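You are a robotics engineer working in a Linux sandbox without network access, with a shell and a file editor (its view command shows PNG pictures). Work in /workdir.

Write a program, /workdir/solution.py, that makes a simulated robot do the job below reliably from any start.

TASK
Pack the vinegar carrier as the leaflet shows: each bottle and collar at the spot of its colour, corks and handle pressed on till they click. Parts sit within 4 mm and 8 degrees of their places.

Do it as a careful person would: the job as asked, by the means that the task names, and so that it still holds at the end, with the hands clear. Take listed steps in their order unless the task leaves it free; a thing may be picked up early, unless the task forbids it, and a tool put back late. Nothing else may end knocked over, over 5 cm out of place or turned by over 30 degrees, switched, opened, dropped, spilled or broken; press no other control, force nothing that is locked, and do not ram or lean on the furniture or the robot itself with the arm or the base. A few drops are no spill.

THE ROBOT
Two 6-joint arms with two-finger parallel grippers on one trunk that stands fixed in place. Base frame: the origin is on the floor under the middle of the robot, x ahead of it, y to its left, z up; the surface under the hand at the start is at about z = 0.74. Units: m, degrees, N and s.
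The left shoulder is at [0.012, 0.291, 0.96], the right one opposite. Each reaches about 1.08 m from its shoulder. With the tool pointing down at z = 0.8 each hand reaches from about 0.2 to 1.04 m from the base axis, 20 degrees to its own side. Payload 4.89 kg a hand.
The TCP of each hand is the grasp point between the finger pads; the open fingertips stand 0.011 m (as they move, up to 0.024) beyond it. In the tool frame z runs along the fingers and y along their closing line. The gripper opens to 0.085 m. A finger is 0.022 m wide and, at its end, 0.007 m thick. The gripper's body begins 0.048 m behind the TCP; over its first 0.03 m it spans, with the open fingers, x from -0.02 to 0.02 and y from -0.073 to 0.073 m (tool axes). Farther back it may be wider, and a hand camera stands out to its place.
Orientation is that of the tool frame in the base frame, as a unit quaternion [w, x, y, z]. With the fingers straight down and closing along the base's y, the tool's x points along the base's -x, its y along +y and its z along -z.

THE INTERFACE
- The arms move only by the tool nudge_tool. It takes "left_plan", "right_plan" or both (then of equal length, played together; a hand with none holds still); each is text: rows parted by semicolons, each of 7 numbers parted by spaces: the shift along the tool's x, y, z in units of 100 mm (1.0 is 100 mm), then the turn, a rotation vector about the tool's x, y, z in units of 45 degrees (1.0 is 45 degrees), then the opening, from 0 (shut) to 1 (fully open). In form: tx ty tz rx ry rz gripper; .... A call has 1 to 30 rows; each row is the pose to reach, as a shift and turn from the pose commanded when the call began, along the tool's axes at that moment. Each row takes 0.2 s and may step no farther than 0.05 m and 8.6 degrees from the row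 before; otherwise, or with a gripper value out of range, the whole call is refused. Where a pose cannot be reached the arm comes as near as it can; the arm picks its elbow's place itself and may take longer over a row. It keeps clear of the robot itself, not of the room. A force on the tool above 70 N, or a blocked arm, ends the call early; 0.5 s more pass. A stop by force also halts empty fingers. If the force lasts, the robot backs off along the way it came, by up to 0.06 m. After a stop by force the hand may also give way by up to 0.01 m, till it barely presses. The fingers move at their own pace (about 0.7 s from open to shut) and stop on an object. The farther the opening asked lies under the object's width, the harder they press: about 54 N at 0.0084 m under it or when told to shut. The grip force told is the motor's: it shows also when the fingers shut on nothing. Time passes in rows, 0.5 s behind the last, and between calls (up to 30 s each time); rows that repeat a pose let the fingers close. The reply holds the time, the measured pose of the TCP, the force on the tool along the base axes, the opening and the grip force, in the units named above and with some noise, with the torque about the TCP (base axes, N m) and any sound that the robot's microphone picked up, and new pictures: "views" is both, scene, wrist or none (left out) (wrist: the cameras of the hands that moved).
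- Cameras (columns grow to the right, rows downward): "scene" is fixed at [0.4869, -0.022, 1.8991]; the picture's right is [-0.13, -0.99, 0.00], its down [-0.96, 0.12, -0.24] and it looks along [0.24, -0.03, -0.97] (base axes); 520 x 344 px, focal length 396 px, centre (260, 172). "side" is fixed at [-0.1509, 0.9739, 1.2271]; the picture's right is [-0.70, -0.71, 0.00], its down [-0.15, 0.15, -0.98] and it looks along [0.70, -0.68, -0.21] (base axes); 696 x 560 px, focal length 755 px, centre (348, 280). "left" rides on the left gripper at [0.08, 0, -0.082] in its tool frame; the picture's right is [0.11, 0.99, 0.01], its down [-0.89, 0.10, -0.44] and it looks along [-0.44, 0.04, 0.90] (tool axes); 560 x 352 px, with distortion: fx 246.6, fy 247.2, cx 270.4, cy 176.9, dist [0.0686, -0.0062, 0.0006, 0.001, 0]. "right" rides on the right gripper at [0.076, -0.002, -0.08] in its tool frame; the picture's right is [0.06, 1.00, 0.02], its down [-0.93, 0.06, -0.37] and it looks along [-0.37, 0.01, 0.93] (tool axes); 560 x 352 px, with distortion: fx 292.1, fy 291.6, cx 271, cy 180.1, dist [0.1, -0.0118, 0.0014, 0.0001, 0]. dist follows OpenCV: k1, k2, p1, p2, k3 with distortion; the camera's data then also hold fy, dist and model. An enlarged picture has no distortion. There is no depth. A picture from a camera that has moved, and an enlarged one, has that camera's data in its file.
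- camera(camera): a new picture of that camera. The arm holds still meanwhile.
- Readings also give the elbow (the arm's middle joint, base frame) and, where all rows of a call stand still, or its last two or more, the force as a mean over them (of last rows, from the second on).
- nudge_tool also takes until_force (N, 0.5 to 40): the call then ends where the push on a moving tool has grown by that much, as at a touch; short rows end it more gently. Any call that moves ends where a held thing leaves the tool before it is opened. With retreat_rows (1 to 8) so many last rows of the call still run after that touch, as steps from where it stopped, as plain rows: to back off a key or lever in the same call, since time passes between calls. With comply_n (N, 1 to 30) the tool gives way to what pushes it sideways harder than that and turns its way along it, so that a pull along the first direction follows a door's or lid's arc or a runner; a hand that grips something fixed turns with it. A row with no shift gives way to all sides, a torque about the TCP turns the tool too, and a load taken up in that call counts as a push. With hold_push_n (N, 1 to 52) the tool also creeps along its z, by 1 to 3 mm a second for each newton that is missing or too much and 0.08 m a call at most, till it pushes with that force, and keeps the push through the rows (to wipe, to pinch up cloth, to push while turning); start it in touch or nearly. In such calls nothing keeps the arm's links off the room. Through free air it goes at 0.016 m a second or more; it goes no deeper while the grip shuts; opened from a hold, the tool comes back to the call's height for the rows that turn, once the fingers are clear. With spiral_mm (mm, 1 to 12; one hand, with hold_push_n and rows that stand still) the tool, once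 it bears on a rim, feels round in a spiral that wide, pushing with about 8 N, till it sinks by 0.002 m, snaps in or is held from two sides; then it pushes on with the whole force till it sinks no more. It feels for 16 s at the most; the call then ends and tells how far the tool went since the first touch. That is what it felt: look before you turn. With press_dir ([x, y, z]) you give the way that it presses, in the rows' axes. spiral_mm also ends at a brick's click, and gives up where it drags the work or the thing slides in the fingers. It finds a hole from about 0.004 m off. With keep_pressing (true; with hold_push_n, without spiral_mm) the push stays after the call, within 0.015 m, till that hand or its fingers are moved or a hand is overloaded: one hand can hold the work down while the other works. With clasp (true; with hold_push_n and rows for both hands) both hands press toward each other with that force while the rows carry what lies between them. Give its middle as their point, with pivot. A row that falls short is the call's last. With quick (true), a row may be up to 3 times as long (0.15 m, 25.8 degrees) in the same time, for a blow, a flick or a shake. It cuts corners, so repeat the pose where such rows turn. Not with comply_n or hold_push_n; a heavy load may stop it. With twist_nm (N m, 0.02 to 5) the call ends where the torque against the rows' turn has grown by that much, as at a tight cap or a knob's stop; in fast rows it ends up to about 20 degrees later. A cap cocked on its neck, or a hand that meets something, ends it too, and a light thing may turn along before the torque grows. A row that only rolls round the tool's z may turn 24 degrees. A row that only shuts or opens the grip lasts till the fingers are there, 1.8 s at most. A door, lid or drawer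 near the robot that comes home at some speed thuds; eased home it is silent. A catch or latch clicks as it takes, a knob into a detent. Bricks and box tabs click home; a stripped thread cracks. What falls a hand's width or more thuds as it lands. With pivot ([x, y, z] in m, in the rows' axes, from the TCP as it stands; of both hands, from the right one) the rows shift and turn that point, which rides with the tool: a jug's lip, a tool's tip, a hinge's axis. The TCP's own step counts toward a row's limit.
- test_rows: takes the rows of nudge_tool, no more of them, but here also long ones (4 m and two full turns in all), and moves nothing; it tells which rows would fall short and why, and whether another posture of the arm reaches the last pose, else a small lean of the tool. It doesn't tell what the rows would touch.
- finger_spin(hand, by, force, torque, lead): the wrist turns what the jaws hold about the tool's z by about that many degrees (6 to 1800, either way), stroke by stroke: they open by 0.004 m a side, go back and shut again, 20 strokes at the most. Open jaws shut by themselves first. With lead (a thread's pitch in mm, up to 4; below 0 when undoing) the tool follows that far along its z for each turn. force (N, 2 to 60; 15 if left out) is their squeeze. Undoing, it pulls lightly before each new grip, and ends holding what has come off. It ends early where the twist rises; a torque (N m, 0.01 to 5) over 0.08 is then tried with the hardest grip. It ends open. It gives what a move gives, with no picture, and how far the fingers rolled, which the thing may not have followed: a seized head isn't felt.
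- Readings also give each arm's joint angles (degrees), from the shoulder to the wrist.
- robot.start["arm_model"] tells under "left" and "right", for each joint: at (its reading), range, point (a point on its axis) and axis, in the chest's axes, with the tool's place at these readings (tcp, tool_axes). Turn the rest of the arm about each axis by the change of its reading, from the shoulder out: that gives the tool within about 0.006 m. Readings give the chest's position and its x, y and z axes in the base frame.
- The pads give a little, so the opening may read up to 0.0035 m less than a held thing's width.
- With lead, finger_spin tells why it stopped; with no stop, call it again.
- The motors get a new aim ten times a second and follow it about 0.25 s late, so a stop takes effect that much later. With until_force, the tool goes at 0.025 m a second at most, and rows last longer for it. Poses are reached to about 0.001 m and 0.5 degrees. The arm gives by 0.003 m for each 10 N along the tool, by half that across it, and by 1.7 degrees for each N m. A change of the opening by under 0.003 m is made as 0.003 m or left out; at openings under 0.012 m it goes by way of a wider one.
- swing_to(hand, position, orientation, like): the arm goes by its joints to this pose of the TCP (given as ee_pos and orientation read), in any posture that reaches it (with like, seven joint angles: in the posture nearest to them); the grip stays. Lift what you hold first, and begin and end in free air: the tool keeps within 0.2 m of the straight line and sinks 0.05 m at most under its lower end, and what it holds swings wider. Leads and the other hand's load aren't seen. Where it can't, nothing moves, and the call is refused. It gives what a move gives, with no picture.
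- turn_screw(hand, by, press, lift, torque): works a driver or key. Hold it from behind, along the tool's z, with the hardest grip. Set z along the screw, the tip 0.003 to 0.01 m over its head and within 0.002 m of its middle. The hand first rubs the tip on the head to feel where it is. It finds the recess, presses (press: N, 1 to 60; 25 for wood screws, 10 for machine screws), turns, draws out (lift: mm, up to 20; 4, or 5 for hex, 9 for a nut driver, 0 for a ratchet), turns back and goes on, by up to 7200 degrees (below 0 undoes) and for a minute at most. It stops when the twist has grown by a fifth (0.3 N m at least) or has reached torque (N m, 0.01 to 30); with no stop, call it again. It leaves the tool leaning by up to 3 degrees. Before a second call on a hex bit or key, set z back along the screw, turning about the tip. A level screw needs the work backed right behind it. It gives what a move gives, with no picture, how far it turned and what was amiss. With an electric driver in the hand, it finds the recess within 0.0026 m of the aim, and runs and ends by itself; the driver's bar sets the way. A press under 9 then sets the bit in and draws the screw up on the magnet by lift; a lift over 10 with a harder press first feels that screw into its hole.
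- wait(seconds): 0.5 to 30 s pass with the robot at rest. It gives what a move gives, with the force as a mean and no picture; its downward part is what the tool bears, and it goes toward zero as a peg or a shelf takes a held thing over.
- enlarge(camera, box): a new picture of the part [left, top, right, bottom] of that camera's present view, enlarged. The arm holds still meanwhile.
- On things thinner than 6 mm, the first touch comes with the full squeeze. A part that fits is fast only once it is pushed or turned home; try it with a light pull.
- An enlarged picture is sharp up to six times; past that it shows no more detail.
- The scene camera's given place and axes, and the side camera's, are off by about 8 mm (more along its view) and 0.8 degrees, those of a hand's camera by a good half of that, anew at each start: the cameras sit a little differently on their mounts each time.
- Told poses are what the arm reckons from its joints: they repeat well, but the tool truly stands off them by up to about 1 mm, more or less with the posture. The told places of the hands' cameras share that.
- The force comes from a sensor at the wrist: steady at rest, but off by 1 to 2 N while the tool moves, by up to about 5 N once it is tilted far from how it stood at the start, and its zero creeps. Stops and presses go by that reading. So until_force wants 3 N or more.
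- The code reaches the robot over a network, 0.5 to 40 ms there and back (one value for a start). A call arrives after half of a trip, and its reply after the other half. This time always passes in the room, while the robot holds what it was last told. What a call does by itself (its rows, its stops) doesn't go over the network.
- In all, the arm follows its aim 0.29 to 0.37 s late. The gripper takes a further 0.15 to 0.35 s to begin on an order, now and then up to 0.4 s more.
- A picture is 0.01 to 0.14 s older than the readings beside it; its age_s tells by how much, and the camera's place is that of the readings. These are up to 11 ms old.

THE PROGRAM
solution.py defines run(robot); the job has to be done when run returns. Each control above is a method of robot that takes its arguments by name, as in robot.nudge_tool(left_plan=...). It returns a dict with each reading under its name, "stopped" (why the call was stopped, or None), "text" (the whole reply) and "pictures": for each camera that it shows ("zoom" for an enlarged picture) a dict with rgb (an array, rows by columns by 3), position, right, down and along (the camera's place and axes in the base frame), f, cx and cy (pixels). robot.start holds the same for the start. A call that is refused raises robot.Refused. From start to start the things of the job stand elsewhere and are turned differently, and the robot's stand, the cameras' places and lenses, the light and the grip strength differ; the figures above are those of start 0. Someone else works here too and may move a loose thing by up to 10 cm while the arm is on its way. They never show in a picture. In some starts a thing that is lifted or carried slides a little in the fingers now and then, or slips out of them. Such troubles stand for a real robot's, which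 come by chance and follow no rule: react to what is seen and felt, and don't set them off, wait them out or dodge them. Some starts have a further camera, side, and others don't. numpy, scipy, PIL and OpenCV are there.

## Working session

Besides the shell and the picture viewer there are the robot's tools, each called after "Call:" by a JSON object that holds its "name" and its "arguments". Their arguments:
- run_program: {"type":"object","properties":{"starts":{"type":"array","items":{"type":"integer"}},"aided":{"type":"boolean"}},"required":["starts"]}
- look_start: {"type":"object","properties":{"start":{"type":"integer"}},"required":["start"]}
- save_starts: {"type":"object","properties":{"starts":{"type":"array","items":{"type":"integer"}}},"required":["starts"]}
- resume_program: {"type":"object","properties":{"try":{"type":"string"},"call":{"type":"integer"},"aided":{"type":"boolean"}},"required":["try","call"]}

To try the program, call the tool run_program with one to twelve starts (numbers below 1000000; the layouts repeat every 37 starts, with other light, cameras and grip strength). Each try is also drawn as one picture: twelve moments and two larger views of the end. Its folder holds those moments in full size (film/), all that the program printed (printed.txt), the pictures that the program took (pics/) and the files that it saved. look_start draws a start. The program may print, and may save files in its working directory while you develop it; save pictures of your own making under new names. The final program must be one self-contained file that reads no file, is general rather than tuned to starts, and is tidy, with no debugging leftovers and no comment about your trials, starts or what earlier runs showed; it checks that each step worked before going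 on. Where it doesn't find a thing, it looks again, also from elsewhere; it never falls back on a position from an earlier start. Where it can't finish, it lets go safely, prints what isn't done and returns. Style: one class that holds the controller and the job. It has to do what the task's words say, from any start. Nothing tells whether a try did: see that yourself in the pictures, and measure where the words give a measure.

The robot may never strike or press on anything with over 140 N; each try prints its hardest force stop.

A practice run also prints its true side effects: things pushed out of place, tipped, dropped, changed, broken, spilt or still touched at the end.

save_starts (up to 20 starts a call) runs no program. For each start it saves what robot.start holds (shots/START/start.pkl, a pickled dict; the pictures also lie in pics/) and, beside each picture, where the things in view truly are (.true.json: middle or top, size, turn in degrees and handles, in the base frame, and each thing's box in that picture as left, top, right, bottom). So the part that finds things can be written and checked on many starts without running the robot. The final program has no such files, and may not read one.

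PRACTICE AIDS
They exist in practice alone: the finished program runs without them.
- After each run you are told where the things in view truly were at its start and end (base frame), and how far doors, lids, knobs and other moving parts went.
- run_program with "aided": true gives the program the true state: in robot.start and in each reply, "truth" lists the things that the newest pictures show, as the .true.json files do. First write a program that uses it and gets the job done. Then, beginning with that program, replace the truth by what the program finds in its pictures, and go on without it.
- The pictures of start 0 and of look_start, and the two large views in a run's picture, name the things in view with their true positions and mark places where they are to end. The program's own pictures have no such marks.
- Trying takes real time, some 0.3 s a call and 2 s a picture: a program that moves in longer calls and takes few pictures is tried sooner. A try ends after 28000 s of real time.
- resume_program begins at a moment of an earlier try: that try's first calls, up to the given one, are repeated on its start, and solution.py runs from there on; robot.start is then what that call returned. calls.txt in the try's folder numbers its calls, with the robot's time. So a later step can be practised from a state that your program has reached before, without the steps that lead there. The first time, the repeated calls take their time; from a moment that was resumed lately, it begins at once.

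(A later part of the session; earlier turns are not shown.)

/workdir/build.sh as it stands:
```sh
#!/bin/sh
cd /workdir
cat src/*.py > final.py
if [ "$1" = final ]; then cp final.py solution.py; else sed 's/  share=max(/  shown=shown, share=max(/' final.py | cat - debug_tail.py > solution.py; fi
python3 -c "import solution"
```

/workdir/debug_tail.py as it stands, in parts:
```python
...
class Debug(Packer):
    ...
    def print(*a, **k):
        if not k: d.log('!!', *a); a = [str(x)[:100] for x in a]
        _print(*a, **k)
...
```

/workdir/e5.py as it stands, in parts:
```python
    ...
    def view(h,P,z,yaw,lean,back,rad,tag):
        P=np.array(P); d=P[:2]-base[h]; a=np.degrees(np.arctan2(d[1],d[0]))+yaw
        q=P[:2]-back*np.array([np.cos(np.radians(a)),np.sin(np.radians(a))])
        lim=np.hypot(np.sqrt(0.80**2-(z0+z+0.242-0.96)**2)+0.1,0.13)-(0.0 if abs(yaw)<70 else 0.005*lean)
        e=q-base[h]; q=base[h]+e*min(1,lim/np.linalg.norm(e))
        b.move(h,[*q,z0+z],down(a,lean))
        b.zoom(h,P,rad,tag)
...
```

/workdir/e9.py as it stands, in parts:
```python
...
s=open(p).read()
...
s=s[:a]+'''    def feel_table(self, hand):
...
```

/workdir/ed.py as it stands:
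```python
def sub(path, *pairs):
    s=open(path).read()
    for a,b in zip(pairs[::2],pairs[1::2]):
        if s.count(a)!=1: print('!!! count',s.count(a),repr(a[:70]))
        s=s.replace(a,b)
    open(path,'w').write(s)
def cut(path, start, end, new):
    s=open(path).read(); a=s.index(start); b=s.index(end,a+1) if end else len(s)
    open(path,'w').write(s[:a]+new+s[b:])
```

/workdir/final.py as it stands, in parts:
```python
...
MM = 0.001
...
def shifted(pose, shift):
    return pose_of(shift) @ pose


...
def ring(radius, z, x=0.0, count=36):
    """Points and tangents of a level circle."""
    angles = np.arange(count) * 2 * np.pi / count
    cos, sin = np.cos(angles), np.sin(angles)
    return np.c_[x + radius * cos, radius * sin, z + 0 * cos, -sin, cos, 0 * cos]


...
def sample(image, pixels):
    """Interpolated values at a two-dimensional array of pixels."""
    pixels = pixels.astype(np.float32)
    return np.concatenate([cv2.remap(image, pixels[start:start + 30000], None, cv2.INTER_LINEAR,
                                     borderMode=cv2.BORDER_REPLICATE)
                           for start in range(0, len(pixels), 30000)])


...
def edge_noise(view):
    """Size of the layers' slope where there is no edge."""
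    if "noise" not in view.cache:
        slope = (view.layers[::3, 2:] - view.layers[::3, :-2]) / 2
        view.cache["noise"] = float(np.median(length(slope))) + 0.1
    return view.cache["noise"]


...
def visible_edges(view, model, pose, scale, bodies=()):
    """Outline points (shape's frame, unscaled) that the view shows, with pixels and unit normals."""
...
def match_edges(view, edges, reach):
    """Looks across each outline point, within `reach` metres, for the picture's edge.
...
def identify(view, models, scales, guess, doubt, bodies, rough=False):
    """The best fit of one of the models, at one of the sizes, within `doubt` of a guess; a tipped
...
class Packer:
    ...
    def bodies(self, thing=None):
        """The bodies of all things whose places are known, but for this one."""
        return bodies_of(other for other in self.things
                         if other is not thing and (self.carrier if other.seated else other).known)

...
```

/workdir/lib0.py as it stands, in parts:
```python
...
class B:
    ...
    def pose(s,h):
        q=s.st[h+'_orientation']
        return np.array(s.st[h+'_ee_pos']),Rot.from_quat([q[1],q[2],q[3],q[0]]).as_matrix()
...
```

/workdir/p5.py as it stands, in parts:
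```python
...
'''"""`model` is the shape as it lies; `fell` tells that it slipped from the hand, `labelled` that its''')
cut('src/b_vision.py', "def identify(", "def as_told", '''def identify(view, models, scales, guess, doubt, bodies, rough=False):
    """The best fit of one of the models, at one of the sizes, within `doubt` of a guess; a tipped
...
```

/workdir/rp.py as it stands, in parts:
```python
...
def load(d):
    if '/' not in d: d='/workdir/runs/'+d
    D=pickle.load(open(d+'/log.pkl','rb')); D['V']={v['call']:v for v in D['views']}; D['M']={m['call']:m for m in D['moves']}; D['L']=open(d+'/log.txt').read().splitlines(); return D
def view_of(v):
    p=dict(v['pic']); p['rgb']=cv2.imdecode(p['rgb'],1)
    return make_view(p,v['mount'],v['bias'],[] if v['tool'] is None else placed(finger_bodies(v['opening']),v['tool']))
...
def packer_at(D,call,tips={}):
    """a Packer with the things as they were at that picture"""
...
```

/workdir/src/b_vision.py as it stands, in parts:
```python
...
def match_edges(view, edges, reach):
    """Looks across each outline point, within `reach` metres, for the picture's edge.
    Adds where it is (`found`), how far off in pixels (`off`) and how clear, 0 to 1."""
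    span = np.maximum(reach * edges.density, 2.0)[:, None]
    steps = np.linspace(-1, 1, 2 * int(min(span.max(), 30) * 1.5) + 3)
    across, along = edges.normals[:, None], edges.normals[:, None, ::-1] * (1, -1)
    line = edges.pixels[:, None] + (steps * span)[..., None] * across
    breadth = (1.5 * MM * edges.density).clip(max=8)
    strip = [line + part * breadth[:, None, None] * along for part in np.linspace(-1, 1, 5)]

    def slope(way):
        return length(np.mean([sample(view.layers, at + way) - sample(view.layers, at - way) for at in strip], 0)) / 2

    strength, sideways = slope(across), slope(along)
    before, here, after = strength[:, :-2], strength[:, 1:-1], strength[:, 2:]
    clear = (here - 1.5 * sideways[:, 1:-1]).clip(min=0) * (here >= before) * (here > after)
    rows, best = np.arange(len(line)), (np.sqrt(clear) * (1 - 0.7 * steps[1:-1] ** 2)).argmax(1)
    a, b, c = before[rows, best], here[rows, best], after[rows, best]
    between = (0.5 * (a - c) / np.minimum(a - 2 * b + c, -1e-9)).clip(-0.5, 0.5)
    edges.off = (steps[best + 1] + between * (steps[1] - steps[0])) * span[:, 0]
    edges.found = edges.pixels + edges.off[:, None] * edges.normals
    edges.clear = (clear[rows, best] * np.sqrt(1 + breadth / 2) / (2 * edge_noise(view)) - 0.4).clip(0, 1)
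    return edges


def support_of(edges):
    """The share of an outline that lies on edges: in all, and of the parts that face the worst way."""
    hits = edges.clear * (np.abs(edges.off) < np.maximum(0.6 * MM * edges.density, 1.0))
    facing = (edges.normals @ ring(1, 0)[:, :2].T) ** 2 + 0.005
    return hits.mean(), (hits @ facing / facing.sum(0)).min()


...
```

```bash
cd /workdir && cat debug_tail.py && cat lg.sh && cat w11.py | head -60
```

```text
# ======================= development only
import pickle, time, traceback
np.set_printoptions(precision=1, suppress=True, linewidth=200)
_fit = fit
_last = {}
def fit(views, *a, **k):
    r = _fit(views, *a, **k); _last.update(r=r, views=views, args=a); return r
_best_of = best_of
def best_of(results):
    r = _best_of(results); _last['r'] = r; return r
_identify = identify
def identify(view, models, *a, **k):
    keep = dict(_last); r = _identify(view, models, *a, **k)
    if 'rough' not in k: _last.update(keep)
    return r
_make_view = make_view
def make_view(picture, *a, **k):
    v = _make_view(picture, *a, **k); v.picture = picture; return v
_N = {'red bottle': 'rasp', 'green bottle': 'tarr', 'yellow bottle': 'honey', 'red collar': 'red neck', 'green collar': 'green neck', 'yellow collar': 'yellow neck'}
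class Debug(Packer):
    def __init__(s, robot):
        s.f = open('log.txt', 'w'); s.moves = []; s.views = []; s.n = 0; s.calls = 0; s.truth = []; s.seen = {}; s.brought = []; s.spoiled = []
        for name in ('camera', 'enlarge', 'nudge_tool'):
            def wrap(fn):
                def g(**k):
                    r = fn(**k); s.calls += 1
                    if r.get('pictures') and r.get('truth') is not None: s.truth = r['truth']; s.watch()
                    return r
                return g
            setattr(robot, name, wrap(getattr(robot, name)))
        super().__init__(robot)
    def watch(s):
        held = [apply(s.tool(h) @ h.grip, h.held.model.middle * h.held.scale) for h in s.hands if h.held]
        for x in s.truth:
            c = np.array(x['centre']); old = s.seen.setdefault(x['name'], [])
            d = min([length(c - o) for o in old], default=0)
            if d > 0.004 and len(old) >= (3 if 'cork' in x['name'] else 1) and not any(length(c - h) < 0.01 for h in held) and not any(t.known and length(c - apply(t.pose, t.model.middle * t.scale)) < 0.004 for t in s.things):
                s.log('** moved', x['name'], c * 1000, 'by %.0f' % (d * 1000), 'tilt', x.get('tilt'))
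            if d > 0.004 or not old: old.append(c)
    def log(s, *a):
        print('%3d %5.1f' % (s.calls, s.now['clock']), *a, file=s.f, flush=True)
    def err(s, t, pose):
        T = [x for x in s.truth if _N.get(t.name, t.name) in x['name']]
        if not T: return ''
        c = apply(pose, t.model.middle * t.scale); x = min(T, key=lambda x: length(c - x['centre']))
        return 'err %s tilt %s' % ((c - x['centre']) * 1000, x.get('tilt')) + ('' if t.model.round else ' yaw %.1f' % wrapped(heading_of(pose) - x['yaw'], 180))
    def draw(s, tag):
        r = _last['r']
        for k, v in enumerate(_last['views']):
            im = (v.rgb * 1.3).clip(0, 255).astype(np.uint8).copy()
            if len(r.shown) == len(_last['views']):
                e = r.shown[k]; ok = e.clear * (np.abs(e.off) < np.maximum(0.0006 * e.density, 1)) > 0.5
                for p, o in zip(e.pixels, ok): cv2.circle(im, (int(p[0] * 16), int(p[1] * 16)), 20, (0, 255, 255) if o else (255, 0, 255), -1, cv2.LINE_AA, 4)
            cv2.imwrite('m%03d_%s%s.jpg' % (s.calls, tag.replace(' ', '_'), k or ''), im[..., ::-1])
    def look(s, camera, points=None):
        v = super().look(camera, points)
        p = dict(v.picture); p['rgb'] = cv2.imencode('.png', np.asarray(p['rgb']))[1]
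        s.views.append(dict(call=s.calls, cam=camera.name, pic=p, mount=camera.mount, bias=camera.bias, truth=s.truth, table=s.table,
                            tool=None if camera is s.scene else s.tool(camera), opening=s.now.get(camera.name + '_opening'), grip=getattr(camera, 'grip', None),
                            things=[(t.name, t.pose, t.scale, t.known, t.seated) for t in s.things]))
        return v
    def play(s, hand, poses, **o):
        before = hand.aim; r = super().play(hand, poses, **o); n = s.now; h = hand.name
        s.moves.append(dict(call=s.calls, hand=h, step=inverse(before) @ poses[-1], told=s.tool(hand), goal=poses[-1], rows=len(poses), stopped=n['stopped'], o=o, held=hand.held and hand.held.kind, force=n[h + '_wrist_force']))
        t = s.tool(hand)
        s.log('  move', h[0], len(poses), t[:3, 3] * 1000, 'off', (t - poses[-1])[:3, 3] * 1000, turn_of(t @ inverse(poses[-1])), 'F', n[h + '_wrist_force'], 'op %.1f/%.1f g %.1f' % (n[h + '_opening'] * 1000, hand.opening * 1000, n[h + '_grip_force']), o or '', n.get('heard') or '',
              (n['stopped'] or '')[:150].replace('the force on the tool changed by as much as was asked', 'touch').split('; the comm')[0], 'REACH' if 'reach' in n['text'] else '')
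        return r
    def measure(s, camera, thing, doubt, guess=None):
        g = thing.pose if guess is None else guess
        ok = super().measure(camera, thing, doubt, guess); r = _last['r']
        s.log('measure', camera.name, thing.name, ok, 'sup %.2f/%.2f sh %.2f' % (r.support, r.weakest, r.share) + ' TIP %.0f' % tilt_of(r.model.frame) * r.model.tipped, r.pose[:3, 3] * 1000, 'd', (r.pose - g)[:2, 3] * 1000, s.err(thing, r.pose)); s.draw(thing.name)
        return ok
    def note_grip(s, hand, tag, g):
        r = hand.seeming; t = hand.held; m = t.model.middle * t.scale; G = hand.grip; l = _last['r']; s0 = s.seeming0.grip
        s.log(tag, t.name, 'sup %.2f/%.2f sh %.2f' % (l.support, l.weakest, l.share), apply(G, m) * 1000, 'd', (apply(G, m) - apply(g, m)) * 1000, 'raw', (apply(l.grip, m) - apply(s0, m)) * 1000, '%.1f' % turn_of(l.grip @ inverse(s0))[1], s.err(t, s.tool(hand) @ G)); s.draw('held ' + t.name)
    def grip(s, hand, thing):
        g = grip_for(s.tool(hand), thing); super().grip(hand, thing); s.seeming0 = hand.seeming; s.note_grip(hand, 'took', g)
    def check_grip(s, hand):
        g = hand.grip; ok = super().check_grip(hand); s.note_grip(hand, 'grip', g); return ok
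    def read_label(s, hand, bottle, *a):
        ok = super().read_label(hand, bottle, *a); T = [x for x in s.truth if _N[bottle.name] in x['name']]
        s.log('label', bottle.name, ok, round(wrapped(heading_of(bottle.pose) - T[0]['yaw'] + 90)) if T and ok else ''); return ok
    def calibrate(s, hand):
        try: super().calibrate(hand)
        finally:
            r = _last['r']; s.draw('calib')
            s.log('calib', hand.name, 'sup %.2f' % r.support, 'scale %.4f' % r.scale, r.mount[:3, 3] * 1000, turn_of(r.mount), 'table %.4f' % s.table, hand.bias * 1000, s.scene.bias * 1000, s.front, s.order, s.err(s.carrier, r.pose))
    def label_twist(s, b):
        t = super().label_twist(b); T = {x['name'][:4]: x['yaw'] for x in s.truth}; k = _N[b.name][:4]
        s.log('== twist', b.name, '%.1f' % t, 'true', k in T and round(wrapped(T[k] - 90 - heading_of(s.carrier.pose) - 90 * s.front), 1), 'off %.1f' % (1000 * apart(b.pose, s.place_of(b)))); return t
    def pack(s, part):
        s.log('== pack', part.name); super().pack(part)
    def bring_near(s, thing):
        s.log('== bring', thing.name); s.brought.append(thing.kind); super().bring_near(thing)
    def carry(s, hand, tool):
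        t = hand.held
        if SABOTAGE and id(t) not in s.spoiled and t.kind != 'carrier':
            s.spoiled.append(id(t)); rng = np.random.default_rng(int(s.table * 1e6) + len(s.spoiled))
            tilt = {'bottle': rng.choice([0, 25, 30]), 'collar': rng.choice([85]), 'cork': rng.choice([0, 50, 85, 85]), 'handle': 0}[t.kind]
            up = 0.03 if t.kind == 'bottle' else 0.05 if tilt < 70 else 0.045
            if t.kind in SABOTAGE and (tilt < 40 or clearance(hand, leaned(shifted(hand.aim, (0, 0, up)), heading_of(hand.aim) + 180, tilt), 0.05, s.obstacles(t, 0.04)) > 0.02):
                start = shifted(hand.aim, (0, 0, up)); s.go(hand, start, leaned(start, heading_of(start) + 180, tilt), pace=0.025)
                o = hand.opening; s.log('@@ drop', t.name, tilt); s.brought.append('drop-%s-%d' % (t.kind, tilt))
                hand.held = None; s.set_fingers(hand, 0.085); s.go(hand, shifted(hand.aim, (0, 0, 0.05)), shifted(start, (0, 0, 0.06))); s.set_fingers(hand, o); hand.held = t
                raise RuntimeError('dropped')
        super().carry(hand, tool)
SABOTAGE = ()
def run(robot):
    global print
    d = Debug(robot); _print = print
    def print(*a, **k):
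        if not k: d.log('!!', *a); a = [str(x)[:100] for x in a]
        _print(*a, **k)
    try: d.run()
    except Exception: traceback.print_exc()
    robot.camera(camera='scene'); T = d.truth; C = [x for x in T if 'carrier' in x['name']]
    if C and d.order:
        C = C[0]; s = d.carrier.scale; P = pose_of(C['centre'], (0, 0, heading_of(d.carrier.pose))); o = []
        for t in d.parts:
            c = d.place_of(t)[:3, 3]; X = [x for x in T if _N.get(t.name, t.name) in x['name']]
            if not X: o.append('?'); continue
            x = min(X, key=lambda x: length(c - x['centre'])); b = t if t.kind == 'bottle' else t.base
            w = np.array([0 if t.kind == 'handle' else (d.order.index(b.colour) - 1) * 62, 0, {'bottle': 94, 'collar': 150, 'cork': 178, 'handle': 212.5}[t.kind] - 110.5]) * s
            o.append('%.1f' % length(apply(inverse(P), x['centre']) * 1000 - w) + ('/%d' % wrapped(x['yaw'] - C['yaw']) if t.kind == 'bottle' else '') + (' T%d' % x['tilt'] if x['tilt'] > 2 else ''))
        _print('off', *o)
    print('calls', d.calls, 'clock', d.now['clock'], 'cpu %.0f' % time.process_time(), *d.brought)
    pickle.dump(dict(moves=d.moves, views=d.views), open('log.pkl', 'wb'))
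#!/bin/sh
# lg.sh run from to
awk -v a=$2 -v b=$3 '$1>=a && $1<=b' /workdir/runs/$1/log.txt | sed 's/^ *//; s/ off \[[^]]*\] \[[^]]*\]//; s/stopped in row/row/; s/(left hand)//; s/(right hand)//; s/{.until_force.: /uf/; s/\[ */[/g; s/,//g; s/move //; s/measure /M /' | tr -s ' ' | cut -d' ' -f1,3- | cut -c1-150
from rp import *
out=[]
for d in runs('023')+runs('024')+runs('025')+runs('027')+runs('030'):
    D=load(d); cl=[l for l in D['L'] if ' calib ' in l and 'None None' not in l][0]; end=int(cl.split()[0])
    Vs=[v for v in D['views'] if v['call']<=end][-5:]; v=Vs[0]
    P=packer_at(D,v['call']); w=view_of(v); B=P.bodies(P.carrier); S=D['views'][-1]['things'][1][2]
    r=identify(w,[P.carrier.model],np.arange(0.92,1.09,0.02),P.carrier.pose,0.04,B,rough=True)
    q=fit([view_of(x) for x in Vs[1:]],P.carrier.model,r.pose,r.scale,(10,10,0,0,0,3,3),B,(12,10,8,6,4,3,2,1.5,1.2,1,0.8),loose_mount=True)
    T=[x for x in v['truth'] if 'carrier' in x['name']][0]
    out.append((q.support-float(cl.split('sup ')[1][:4]),r.scale-S,q.scale-S,1000*length((q.pose[:3,3]-T['centre'])[:2])))
np.set_printoptions(precision=4); print(len(out),'d sup, first scale err, final scale diff, pos err'); print(np.percentile(out,[0,5,50,95,100],axis=0))
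```

```bash
cd /workdir && ./build.sh final && cat > w21.py <<'EOF'
from rp import *
D=load('032_start67')
def washed(view,e,th=240):
    line=e.pixels[:,None]+np.array([-2,0,2])[:,None]*e.normals[:,None]
    return sample(view.rgb,line).min((1,2))>th
for v in D['views']:
    if v['cam']!='right' or v['call']>62: continue
    w=view_of(v); P=packer_at(D,126); o=[]
    for t in P.things[1:]:
        B=P.bodies(t)
        if visible_edges(w,t.model,t.pose,t.scale,B).share<0.3: continue
        ww=copy(w); ww.cache={}
        rc=identify(ww,[P.carrier.model],[t.scale],P.carrier.pose,0.02,P.bodies(P.carrier),rough=True)
        ww.pose=ww.pose@rc.mount
        r=identify(ww,[t.model],[t.scale],shifted(t.pose,(rc.pose-P.carrier.pose)[:3,3]),0.008,B)
        e=match_edges(ww,visible_edges(ww,t.model,r.pose,t.scale,B),0.8*MM)
        o.append('%s %.2f/%.2f w%.2f'%(t.name,r.support,r.weakest,washed(ww,e).mean()))
    print(v['call'],'noise %.2f'%edge_noise(w),'; '.join(o))
EOF
python3 w21.py
```

```text
50 noise 1.33 carrier 0.51/0.49 w0.16; green bottle 0.35/0.33 w0.16; yellow bottle 0.45/0.41 w0.05; handle 0.85/0.50 w0.00; rack 0.77/0.67 w0.00; cork 0.84/0.77 w0.00; cork 0.54/0.53 w0.00
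52 noise 0.93 carrier 0.45/0.40 w0.36; handle 0.95/0.94 w0.00; rack 0.88/0.86 w0.00; green collar 0.81/0.77 w0.00; cork 0.65/0.59 w0.00
55 noise 1.16 carrier 0.38/0.34 w0.44; green bottle 0.59/0.53 w0.09; yellow bottle 0.52/0.42 w0.01; handle 0.97/0.88 w0.00; rack 0.87/0.82 w0.00; green collar 0.91/0.89 w0.00; cork 0.87/0.85 w0.00; cork 0.71/0.63 w0.00
57 noise 0.84 carrier 0.63/0.61 w0.19; green bottle 0.37/0.33 w0.21
60 noise 0.72 carrier 0.60/0.56 w0.21; green bottle 0.30/0.29 w0.34; rack 0.82/0.71 w0.00; green collar 0.61/0.53 w0.00; cork 0.71/0.64 w0.00
```

```bash
cd /workdir && grep -n "shown" build.sh debug_tail.py | head; cat build.sh; python3 - <<'EOF'
from ed import sub
sub('src/b_vision.py','''    Adds where it is (`found`), how far off in pixels (`off`) and how clear, 0 to 1."""''','''    Adds where it is (`found`), how far off in pixels (`off`), how clear (0 to 1), and whether
    the picture is overexposed there (`glare`)."""''',
'''    return edges


def support_of(edges):
    """The share of an outline that lies on edges: in all, and of the parts that face the worst way."""
    hits = edges.clear * (np.abs(edges.off) < np.maximum(0.6 * MM * edges.density, 1.0))
    facing = (edges.normals @ ring(1, 0)[:, :2].T) ** 2 + 0.005
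    return hits.mean(), (hits @ facing / facing.sum(0)).min()
''','''    edges.glare = sample(view.rgb, line).max(2).mean(1) > 235
    return edges


def support_of(edges):
    """The share of an outline that lies on edges: in all, and of the parts that face the worst way.
    An edge that is missing in glare counts less."""
    hits = edges.clear * (np.abs(edges.off) < np.maximum(0.6 * MM * edges.density, 1.0))
    counts = 1 - 0.65 * (1 - hits) * edges.glare
    facing = (edges.normals @ ring(1, 0)[:, :2].T) ** 2 + 0.005
    return hits.sum() / counts.sum(), (hits @ facing / (counts @ facing)).min()
''')
EOF
./build.sh final; python3 w21.py; python3 - <<'EOF'
from rp import *
D=load('032_start67'); w=view_of(D['V'][55]); print(np.percentile(w.rgb.reshape(-1,3),[10,30,50,70,90,99],axis=0)); cv2.imwrite('/workdir/v/s4.png',np.vstack([np.hstack([view_of(D['V'][k]).rgb for k in ks]) for ks in ((50,55),(57,60))])[...,::-1])
EOF
```

```text
build.sh:4:if [ "$1" = final ]; then cp final.py solution.py; else sed 's/  share=max(/  shown=shown, share=max(/' final.py | cat - debug_tail.py > solution.py; fi
debug_tail.py:53:            if len(r.shown) == len(_last['views']):
debug_tail.py:54:                e = r.shown[k]; ok = e.clear * (np.abs(e.off) < np.maximum(0.0006 * e.density, 1)) > 0.5
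#!/bin/sh
cd /workdir
cat src/*.py > final.py
if [ "$1" = final ]; then cp final.py solution.py; else sed 's/  share=max(/  shown=shown, share=max(/' final.py | cat - debug_tail.py > solution.py; fi
python3 -c "import solution"
50 noise 1.33 carrier 0.71/0.69 w0.16; green bottle 0.51/0.42 w0.12; yellow bottle 0.68/0.64 w0.05; handle 0.90/0.61 w0.00; rack 0.77/0.67 w0.00; cork 0.84/0.77 w0.00; cork 0.54/0.53 w0.00
52 noise 0.93 carrier 0.67/0.62 w0.36; handle 0.98/0.98 w0.00; rack 0.94/0.93 w0.00; green collar 0.90/0.90 w0.00; cork 0.68/0.62 w0.00
55 noise 1.16 carrier 0.62/0.59 w0.44; green bottle 0.76/0.70 w0.09; yellow bottle 0.72/0.65 w0.01; handle 0.98/0.93 w0.00; rack 0.89/0.82 w0.00; green collar 0.94/0.92 w0.00; cork 0.87/0.85 w0.00; cork 0.72/0.64 w0.00
57 noise 0.84 carrier 0.80/0.79 w0.19; green bottle 0.54/0.45 w0.21
60 noise 0.72 carrier 0.80/0.77 w0.21; green bottle 0.50/0.45 w0.26; rack 0.85/0.74 w0.00; green collar 0.77/0.70 w0.00; cork 0.71/0.64 w0.00
[[150. 135. 108.]
 [247. 245. 196.]
 [253. 253. 231.]
 [255. 255. 251.]
 [255. 255. 255.]
 [255. 255. 255.]]
```

View /workdir/v/s4.png

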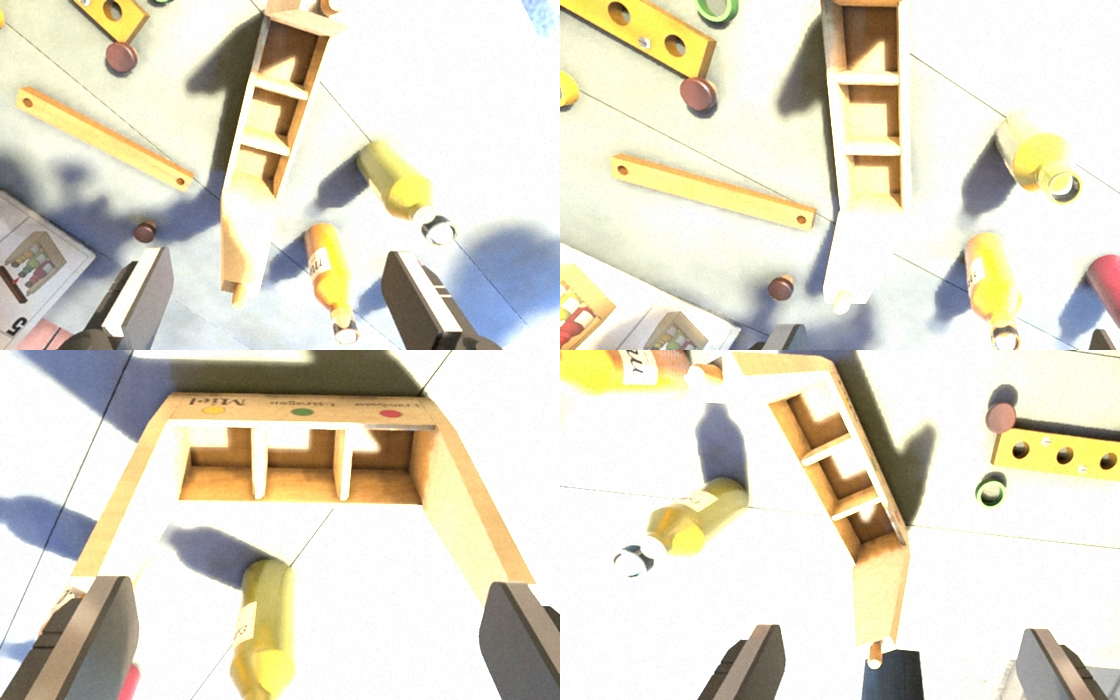

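```bash
cd /workdir && ./build.sh
```

```text
(no output)
```

Call:
{"name": "run_program", "arguments": {"starts": [67,95,96,97,98,99], "aided": true}}

```text
start 67: the program ran to its end; ended at 651 s after 483 calls; force stops 0; side effects: none; picture: runs/033_start67/film.png
truly, at the start (base frame, m): bottle carrier middle [0.647, 0.091, 0.844], turned 27.0 degrees; raspberry vinegar bottle middle [0.692, 0.436, 0.819], turned 160.0 degrees; red neck collar middle [0.856, -0.262, 0.739], turned 4.0 degrees; tarragon vinegar bottle middle [0.601, 0.241, 0.819], turned 100.0 degrees; green neck collar middle [0.628, -0.081, 0.739], turned 65.0 degrees; honey vinegar bottle middle [0.74, 0.28, 0.819], turned 21.0 degrees; yellow neck collar middle [0.782, -0.208, 0.739], turned -79.0 degrees; cork stopper middle [0.713, -0.072, 0.746], turned 19.0 degrees; cork stopper middle [0.71, -0.228, 0.746], turned 143.0 degrees; cork stopper middle [0.9, 0.072, 0.745], turned -174.0 degrees; oak handle middle [0.818, -0.034, 0.739], turned -80.0 degrees
truly, at the end (base frame, m): bottle carrier middle [0.647, 0.091, 0.844], turned 27.0 degrees; raspberry vinegar bottle middle [0.591, 0.063, 0.827], turned 28.0 degrees; red neck collar middle [0.591, 0.063, 0.884], turned 31.0 degrees; tarragon vinegar bottle middle [0.648, 0.091, 0.827], turned 26.0 degrees; green neck collar middle [0.648, 0.091, 0.884], turned 97.0 degrees; honey vinegar bottle middle [0.704, 0.119, 0.827], turned 27.0 degrees; yellow neck collar middle [0.704, 0.119, 0.884], turned -58.0 degrees; cork stopper middle [0.648, 0.091, 0.913], turned 6.0 degrees; cork stopper middle [0.704, 0.119, 0.913], turned -163.0 degrees; cork stopper middle [0.591, 0.063, 0.913], turned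 -132.0 degrees; oak handle middle [0.647, 0.091, 0.948], turned -153.0 degrees
The carrier is packed.
off 0.7/1 1.0/-1 1.0/0 0.7 1.0 1.0 0.7 1.1 1.0 0.2
calls 483 clock 651.1 cpu 37

start 95: the program ran to its end; ended at 592 s after 412 calls; force stops 0; side effects: none; picture: runs/033_start95/film.png
truly, at the start (base frame, m): bottle carrier middle [0.693, 0.155, 0.849], turned -84.0 degrees; raspberry vinegar bottle middle [0.537, 0.226, 0.826], turned 107.0 degrees; red neck collar middle [0.704, -0.027, 0.751], turned -127.0 degrees; tarragon vinegar bottle middle [0.859, 0.373, 0.826], turned 60.0 degrees; green neck collar middle [0.703, -0.144, 0.751], turned -163.0 degrees; honey vinegar bottle middle [0.708, 0.512, 0.826], turned 11.0 degrees; yellow neck collar middle [0.747, -0.052, 0.751], turned 3.0 degrees; cork stopper middle [0.462, -0.146, 0.756], turned -112.0 degrees; cork stopper middle [0.572, 0.094, 0.756], turned -78.0 degrees; cork stopper middle [0.719, -0.241, 0.756], turned 23.0 degrees; oak handle middle [0.825, -0.07, 0.751], turned -94.0 degrees
truly, at the end (base frame, m): bottle carrier middle [0.663, 0.124, 0.849], turned -72.0 degrees; raspberry vinegar bottle middle [0.644, 0.18, 0.833], turned -72.0 degrees; red neck collar middle [0.644, 0.18, 0.887], turned 15.0 degrees; tarragon vinegar bottle middle [0.663, 0.123, 0.833], turned -73.0 degrees; green neck collar middle [0.663, 0.123, 0.887], turned -54.0 degrees; honey vinegar bottle middle [0.682, 0.065, 0.833], turned -74.0 degrees; yellow neck collar middle [0.682, 0.065, 0.887], turned 95.0 degrees; cork stopper middle [0.682, 0.065, 0.915], turned -27.0 degrees; cork stopper middle [0.663, 0.123, 0.915], turned -130.0 degrees; cork stopper middle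 [0.644, 0.18, 0.915], turned 139.0 degrees; oak handle middle [0.663, 0.124, 0.948], turned -72.0 degrees
The carrier is packed.
off 1.1/0 1.0/-1 2.3/-2 1.1 1.0 2.3 1.5 1.5 2.6 0.9
calls 412 clock 591.7 cpu 60 carrier

start 96: the program ran to its end; ended at 609 s after 425 calls; force stops 0; side effects: none; picture: runs/033_start96/film.png
truly, at the start (base frame, m): bottle carrier middle [0.852, 0.222, 0.862], turned 155.0 degrees; raspberry vinegar bottle middle [0.923, 0.311, 0.836], turned -168.0 degrees; red neck collar middle [0.835, -0.166, 0.752], turned -104.0 degrees; tarragon vinegar bottle middle [0.724, 0.366, 0.836], turned -67.0 degrees; green neck collar middle [0.964, -0.216, 0.752], turned -173.0 degrees; honey vinegar bottle middle [0.878, 0.459, 0.836], turned 101.0 degrees; yellow neck collar middle [0.841, -0.01, 0.752], turned 145.0 degrees; cork stopper middle [0.604, -0.201, 0.758], turned 116.0 degrees; cork stopper middle [0.743, -0.05, 0.758], turned -114.0 degrees; cork stopper middle [0.884, 0.043, 0.758], turned 156.0 degrees; oak handle middle [0.95, -0.028, 0.752], turned -86.0 degrees
truly, at the end (base frame, m): bottle carrier middle [0.658, 0.131, 0.862], turned 155.0 degrees; raspberry vinegar bottle middle [0.719, 0.103, 0.844], turned 154.0 degrees; red neck collar middle [0.719, 0.103, 0.904], turned -127.0 degrees; tarragon vinegar bottle middle [0.658, 0.132, 0.844], turned 154.0 degrees; green neck collar middle [0.659, 0.132, 0.904], turned 157.0 degrees; honey vinegar bottle middle [0.599, 0.16, 0.844], turned 152.0 degrees; yellow neck collar middle [0.599, 0.16, 0.904], turned 99.0 degrees; cork stopper middle [0.658, 0.132, 0.935], turned 80.0 degrees; cork stopper middle [0.599, 0.16, 0.935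], turned -124.0 degrees; cork stopper middle [0.719, 0.103, 0.935], turned 146.0 degrees; oak handle middle [0.658, 0.131, 0.972], turned -25.0 degrees
The carrier is packed.
off 0.8/-1 1.0/-1 1.6/-3 0.8 1.5 1.6 0.8 1.1 1.6 0.4
calls 425 clock 609.4 cpu 38 carrier handle

start 97: the program ran to its end; ended at 540 s after 388 calls; force stops 0; side effects: none; picture: runs/033_start97/film.png
truly, at the start (base frame, m): bottle carrier middle [0.856, 0.181, 0.847], turned -152.0 degrees; raspberry vinegar bottle middle [0.845, 0.43, 0.823], turned -91.0 degrees; red neck collar middle [0.902, -0.24, 0.744], turned 106.0 degrees; tarragon vinegar bottle middle [0.817, 0.311, 0.823], turned -51.0 degrees; green neck collar middle [0.716, -0.123, 0.744], turned 92.0 degrees; honey vinegar bottle middle [0.738, 0.297, 0.823], turned -53.0 degrees; yellow neck collar middle [0.754, -0.026, 0.744], turned 78.0 degrees; cork stopper middle [0.613, 0.039, 0.75], turned 38.0 degrees; cork stopper middle [0.689, -0.333, 0.75], turned 138.0 degrees; cork stopper middle [1.008, -0.007, 0.75], turned -85.0 degrees; oak handle middle [0.927, -0.061, 0.744], turned -89.0 degrees
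truly, at the end (base frame, m): bottle carrier middle [0.601, 0.136, 0.847], turned -164.0 degrees; raspberry vinegar bottle middle [0.662, 0.154, 0.831], turned -163.0 degrees; red neck collar middle [0.662, 0.154, 0.887], turned 118.0 degrees; tarragon vinegar bottle middle [0.602, 0.137, 0.831], turned -165.0 degrees; green neck collar middle [0.602, 0.137, 0.887], turned 109.0 degrees; honey vinegar bottle middle [0.541, 0.12, 0.831], turned -164.0 degrees; yellow neck collar middle [0.541, 0.12, 0.887], turned 13.0 degrees; cork stopper middle [0.602, 0.137, 0.916], turned -11.0 degrees; cork stopper middle [0.541, 0.12, 0.916], turned 158.0 degrees; cork stopper middle [0.662, 0.154, 0.916], turned -85.0 degrees; oak handle middle [0.601, 0.136, 0.951], turned -164.0 degrees
The carrier is packed.
off 1.4/1 1.6/-1 1.2/0 1.3 1.4 1.0 1.6 1.7 1.4 1.1
calls 388 clock 540.0 cpu 31 carrier

start 98: the program ran to its end; ended at 514 s after 379 calls; force stops 0; side effects: none; picture: runs/033_start98/film.png
truly, at the start (base frame, m): bottle carrier middle [0.654, 0.113, 0.86], turned 3.0 degrees; raspberry vinegar bottle middle [0.641, 0.206, 0.834], turned -84.0 degrees; red neck collar middle [0.483, -0.263, 0.753], turned -44.0 degrees; tarragon vinegar bottle middle [0.577, 0.393, 0.834], turned 81.0 degrees; green neck collar middle [0.662, -0.045, 0.753], turned -9.0 degrees; honey vinegar bottle middle [0.87, 0.276, 0.834], turned -45.0 degrees; yellow neck collar middle [0.541, -0.061, 0.753], turned -12.0 degrees; cork stopper middle [0.816, 0.029, 0.76], turned -30.0 degrees; cork stopper middle [0.535, 0.175, 0.76], turned -84.0 degrees; cork stopper middle [0.54, -0.013, 0.76], turned 111.0 degrees; oak handle middle [0.787,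 -0.127, 0.753], turned -90.0 degrees; leaflet middle [0.962, -0.251, 0.886], turned -88.0 degrees
truly, at the end (base frame, m): bottle carrier middle [0.654, 0.113, 0.86], turned 3.0 degrees; raspberry vinegar bottle middle [0.59, 0.109, 0.843], turned 2.0 degrees; red neck collar middle [0.59, 0.109, 0.9], turned -47.0 degrees; tarragon vinegar bottle middle [0.655, 0.112, 0.843], turned 2.0 degrees; green neck collar middle [0.655, 0.112, 0.9], turned -24.0 degrees; honey vinegar bottle middle [0.719, 0.116, 0.843], turned 3.0 degrees; yellow neck collar middle [0.719, 0.116, 0.9], turned -99.0 degrees; cork stopper middle [0.719, 0.116, 0.93], turned -42.0 degrees; cork stopper middle [0.655, 0.112, 0.93], turned -61.0 degrees; cork stopper middle [0.59, 0.109, 0.93], turned 84.0 degrees; oak handle middle [0.654, 0.113, 0.966], turned -177.0 degrees
The carrier is packed.
off 0.6/-1 1.4/-1 0.8/0 1.2 1.7 1.3 0.6 1.4 0.8 0.1
calls 379 clock 514.0 cpu 27

start 99: the program ran to its end; ended at 560 s after 405 calls; force stops 0; side effects: none; picture: runs/033_start99/film.png
truly, at the start (base frame, m): bottle carrier middle [0.781, 0.121, 0.852], turned -177.0 degrees; raspberry vinegar bottle middle [0.802, 0.261, 0.825], turned -166.0 degrees; red neck collar middle [0.783, -0.224, 0.741], turned -22.0 degrees; tarragon vinegar bottle middle [0.728, 0.419, 0.825], turned 38.0 degrees; green neck collar middle [0.751, -0.307, 0.741], turned -115.0 degrees; honey vinegar bottle middle [0.564, 0.356, 0.825], turned -154.0 degrees; yellow neck collar middle [0.794, -0.059, 0.741], turned 131.0 degrees; cork stopper middle [1.015, 0.148, 0.748], turned 40.0 degrees; cork stopper middle [0.567, 0.119, 0.748], turned 111.0 degrees; cork stopper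 middle [0.646, 0.019, 0.748], turned -171.0 degrees; oak handle middle [0.871, -0.078, 0.741], turned 105.0 degrees
truly, at the end (base frame, m): bottle carrier middle [0.692, 0.12, 0.852], turned 132.0 degrees; raspberry vinegar bottle middle [0.738, 0.071, 0.834], turned 132.0 degrees; red neck collar middle [0.739, 0.071, 0.894], turned -51.0 degrees; tarragon vinegar bottle middle [0.692, 0.121, 0.834], turned 131.0 degrees; green neck collar middle [0.692, 0.121, 0.894], turned -162.0 degrees; honey vinegar bottle middle [0.647, 0.17, 0.834], turned 133.0 degrees; yellow neck collar middle [0.647, 0.17, 0.894], turned 69.0 degrees; cork stopper middle [0.647, 0.17, 0.925], turned 2.0 degrees; cork stopper middle [0.692, 0.121, 0.925], turned 64.0 degrees; cork stopper middle [0.738, 0.071, 0.925], turned 111.0 degrees; oak handle middle [0.692, 0.12, 0.963], turned 132.0 degrees
Setback: the red collar has moved
The carrier is packed.
off 0.9/0 1.0/-1 0.6/1 2.0 1.2 0.9 0.9 1.0 0.6 0.8
calls 405 clock 559.7 cpu 29 carrier
```

```bash
cd /workdir && python3 - <<'EOF'
from ed import sub
sub('debug_tail.py','''                    r = fn(**k); s.calls += 1
''','''                    r = fn(**k); s.calls += 1
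                    if k.get('camera') == s.expose[0]:
                        for p in r['pictures'].values():
                            a = np.asarray(p['rgb']).astype(np.float32) * s.expose[1]
                            p['rgb'] = (a.clip(0, 255) + np.random.normal(0, 2.0, a.shape)).clip(0, 255).astype(np.uint8)
''','''        for name in ('camera', 'enlarge', 'nudge_tool'):
''','''        s.expose = EXPOSE[int(robot.start['left_ee_pos'][0] * 1e4 + robot.start['right_ee_pos'][2] * 1e4) % len(EXPOSE)]; s.brought.append(s.expose)
        for name in ('camera', 'enlarge', 'nudge_tool'):
''','''SABOTAGE = ()
''','''SABOTAGE = ()
EXPOSE = [('left', 3.0), ('scene', 3.0), ('left', 0.35), ('scene', 0.35)]
''')
EOF
./build.sh
```

```text
(no output)
```

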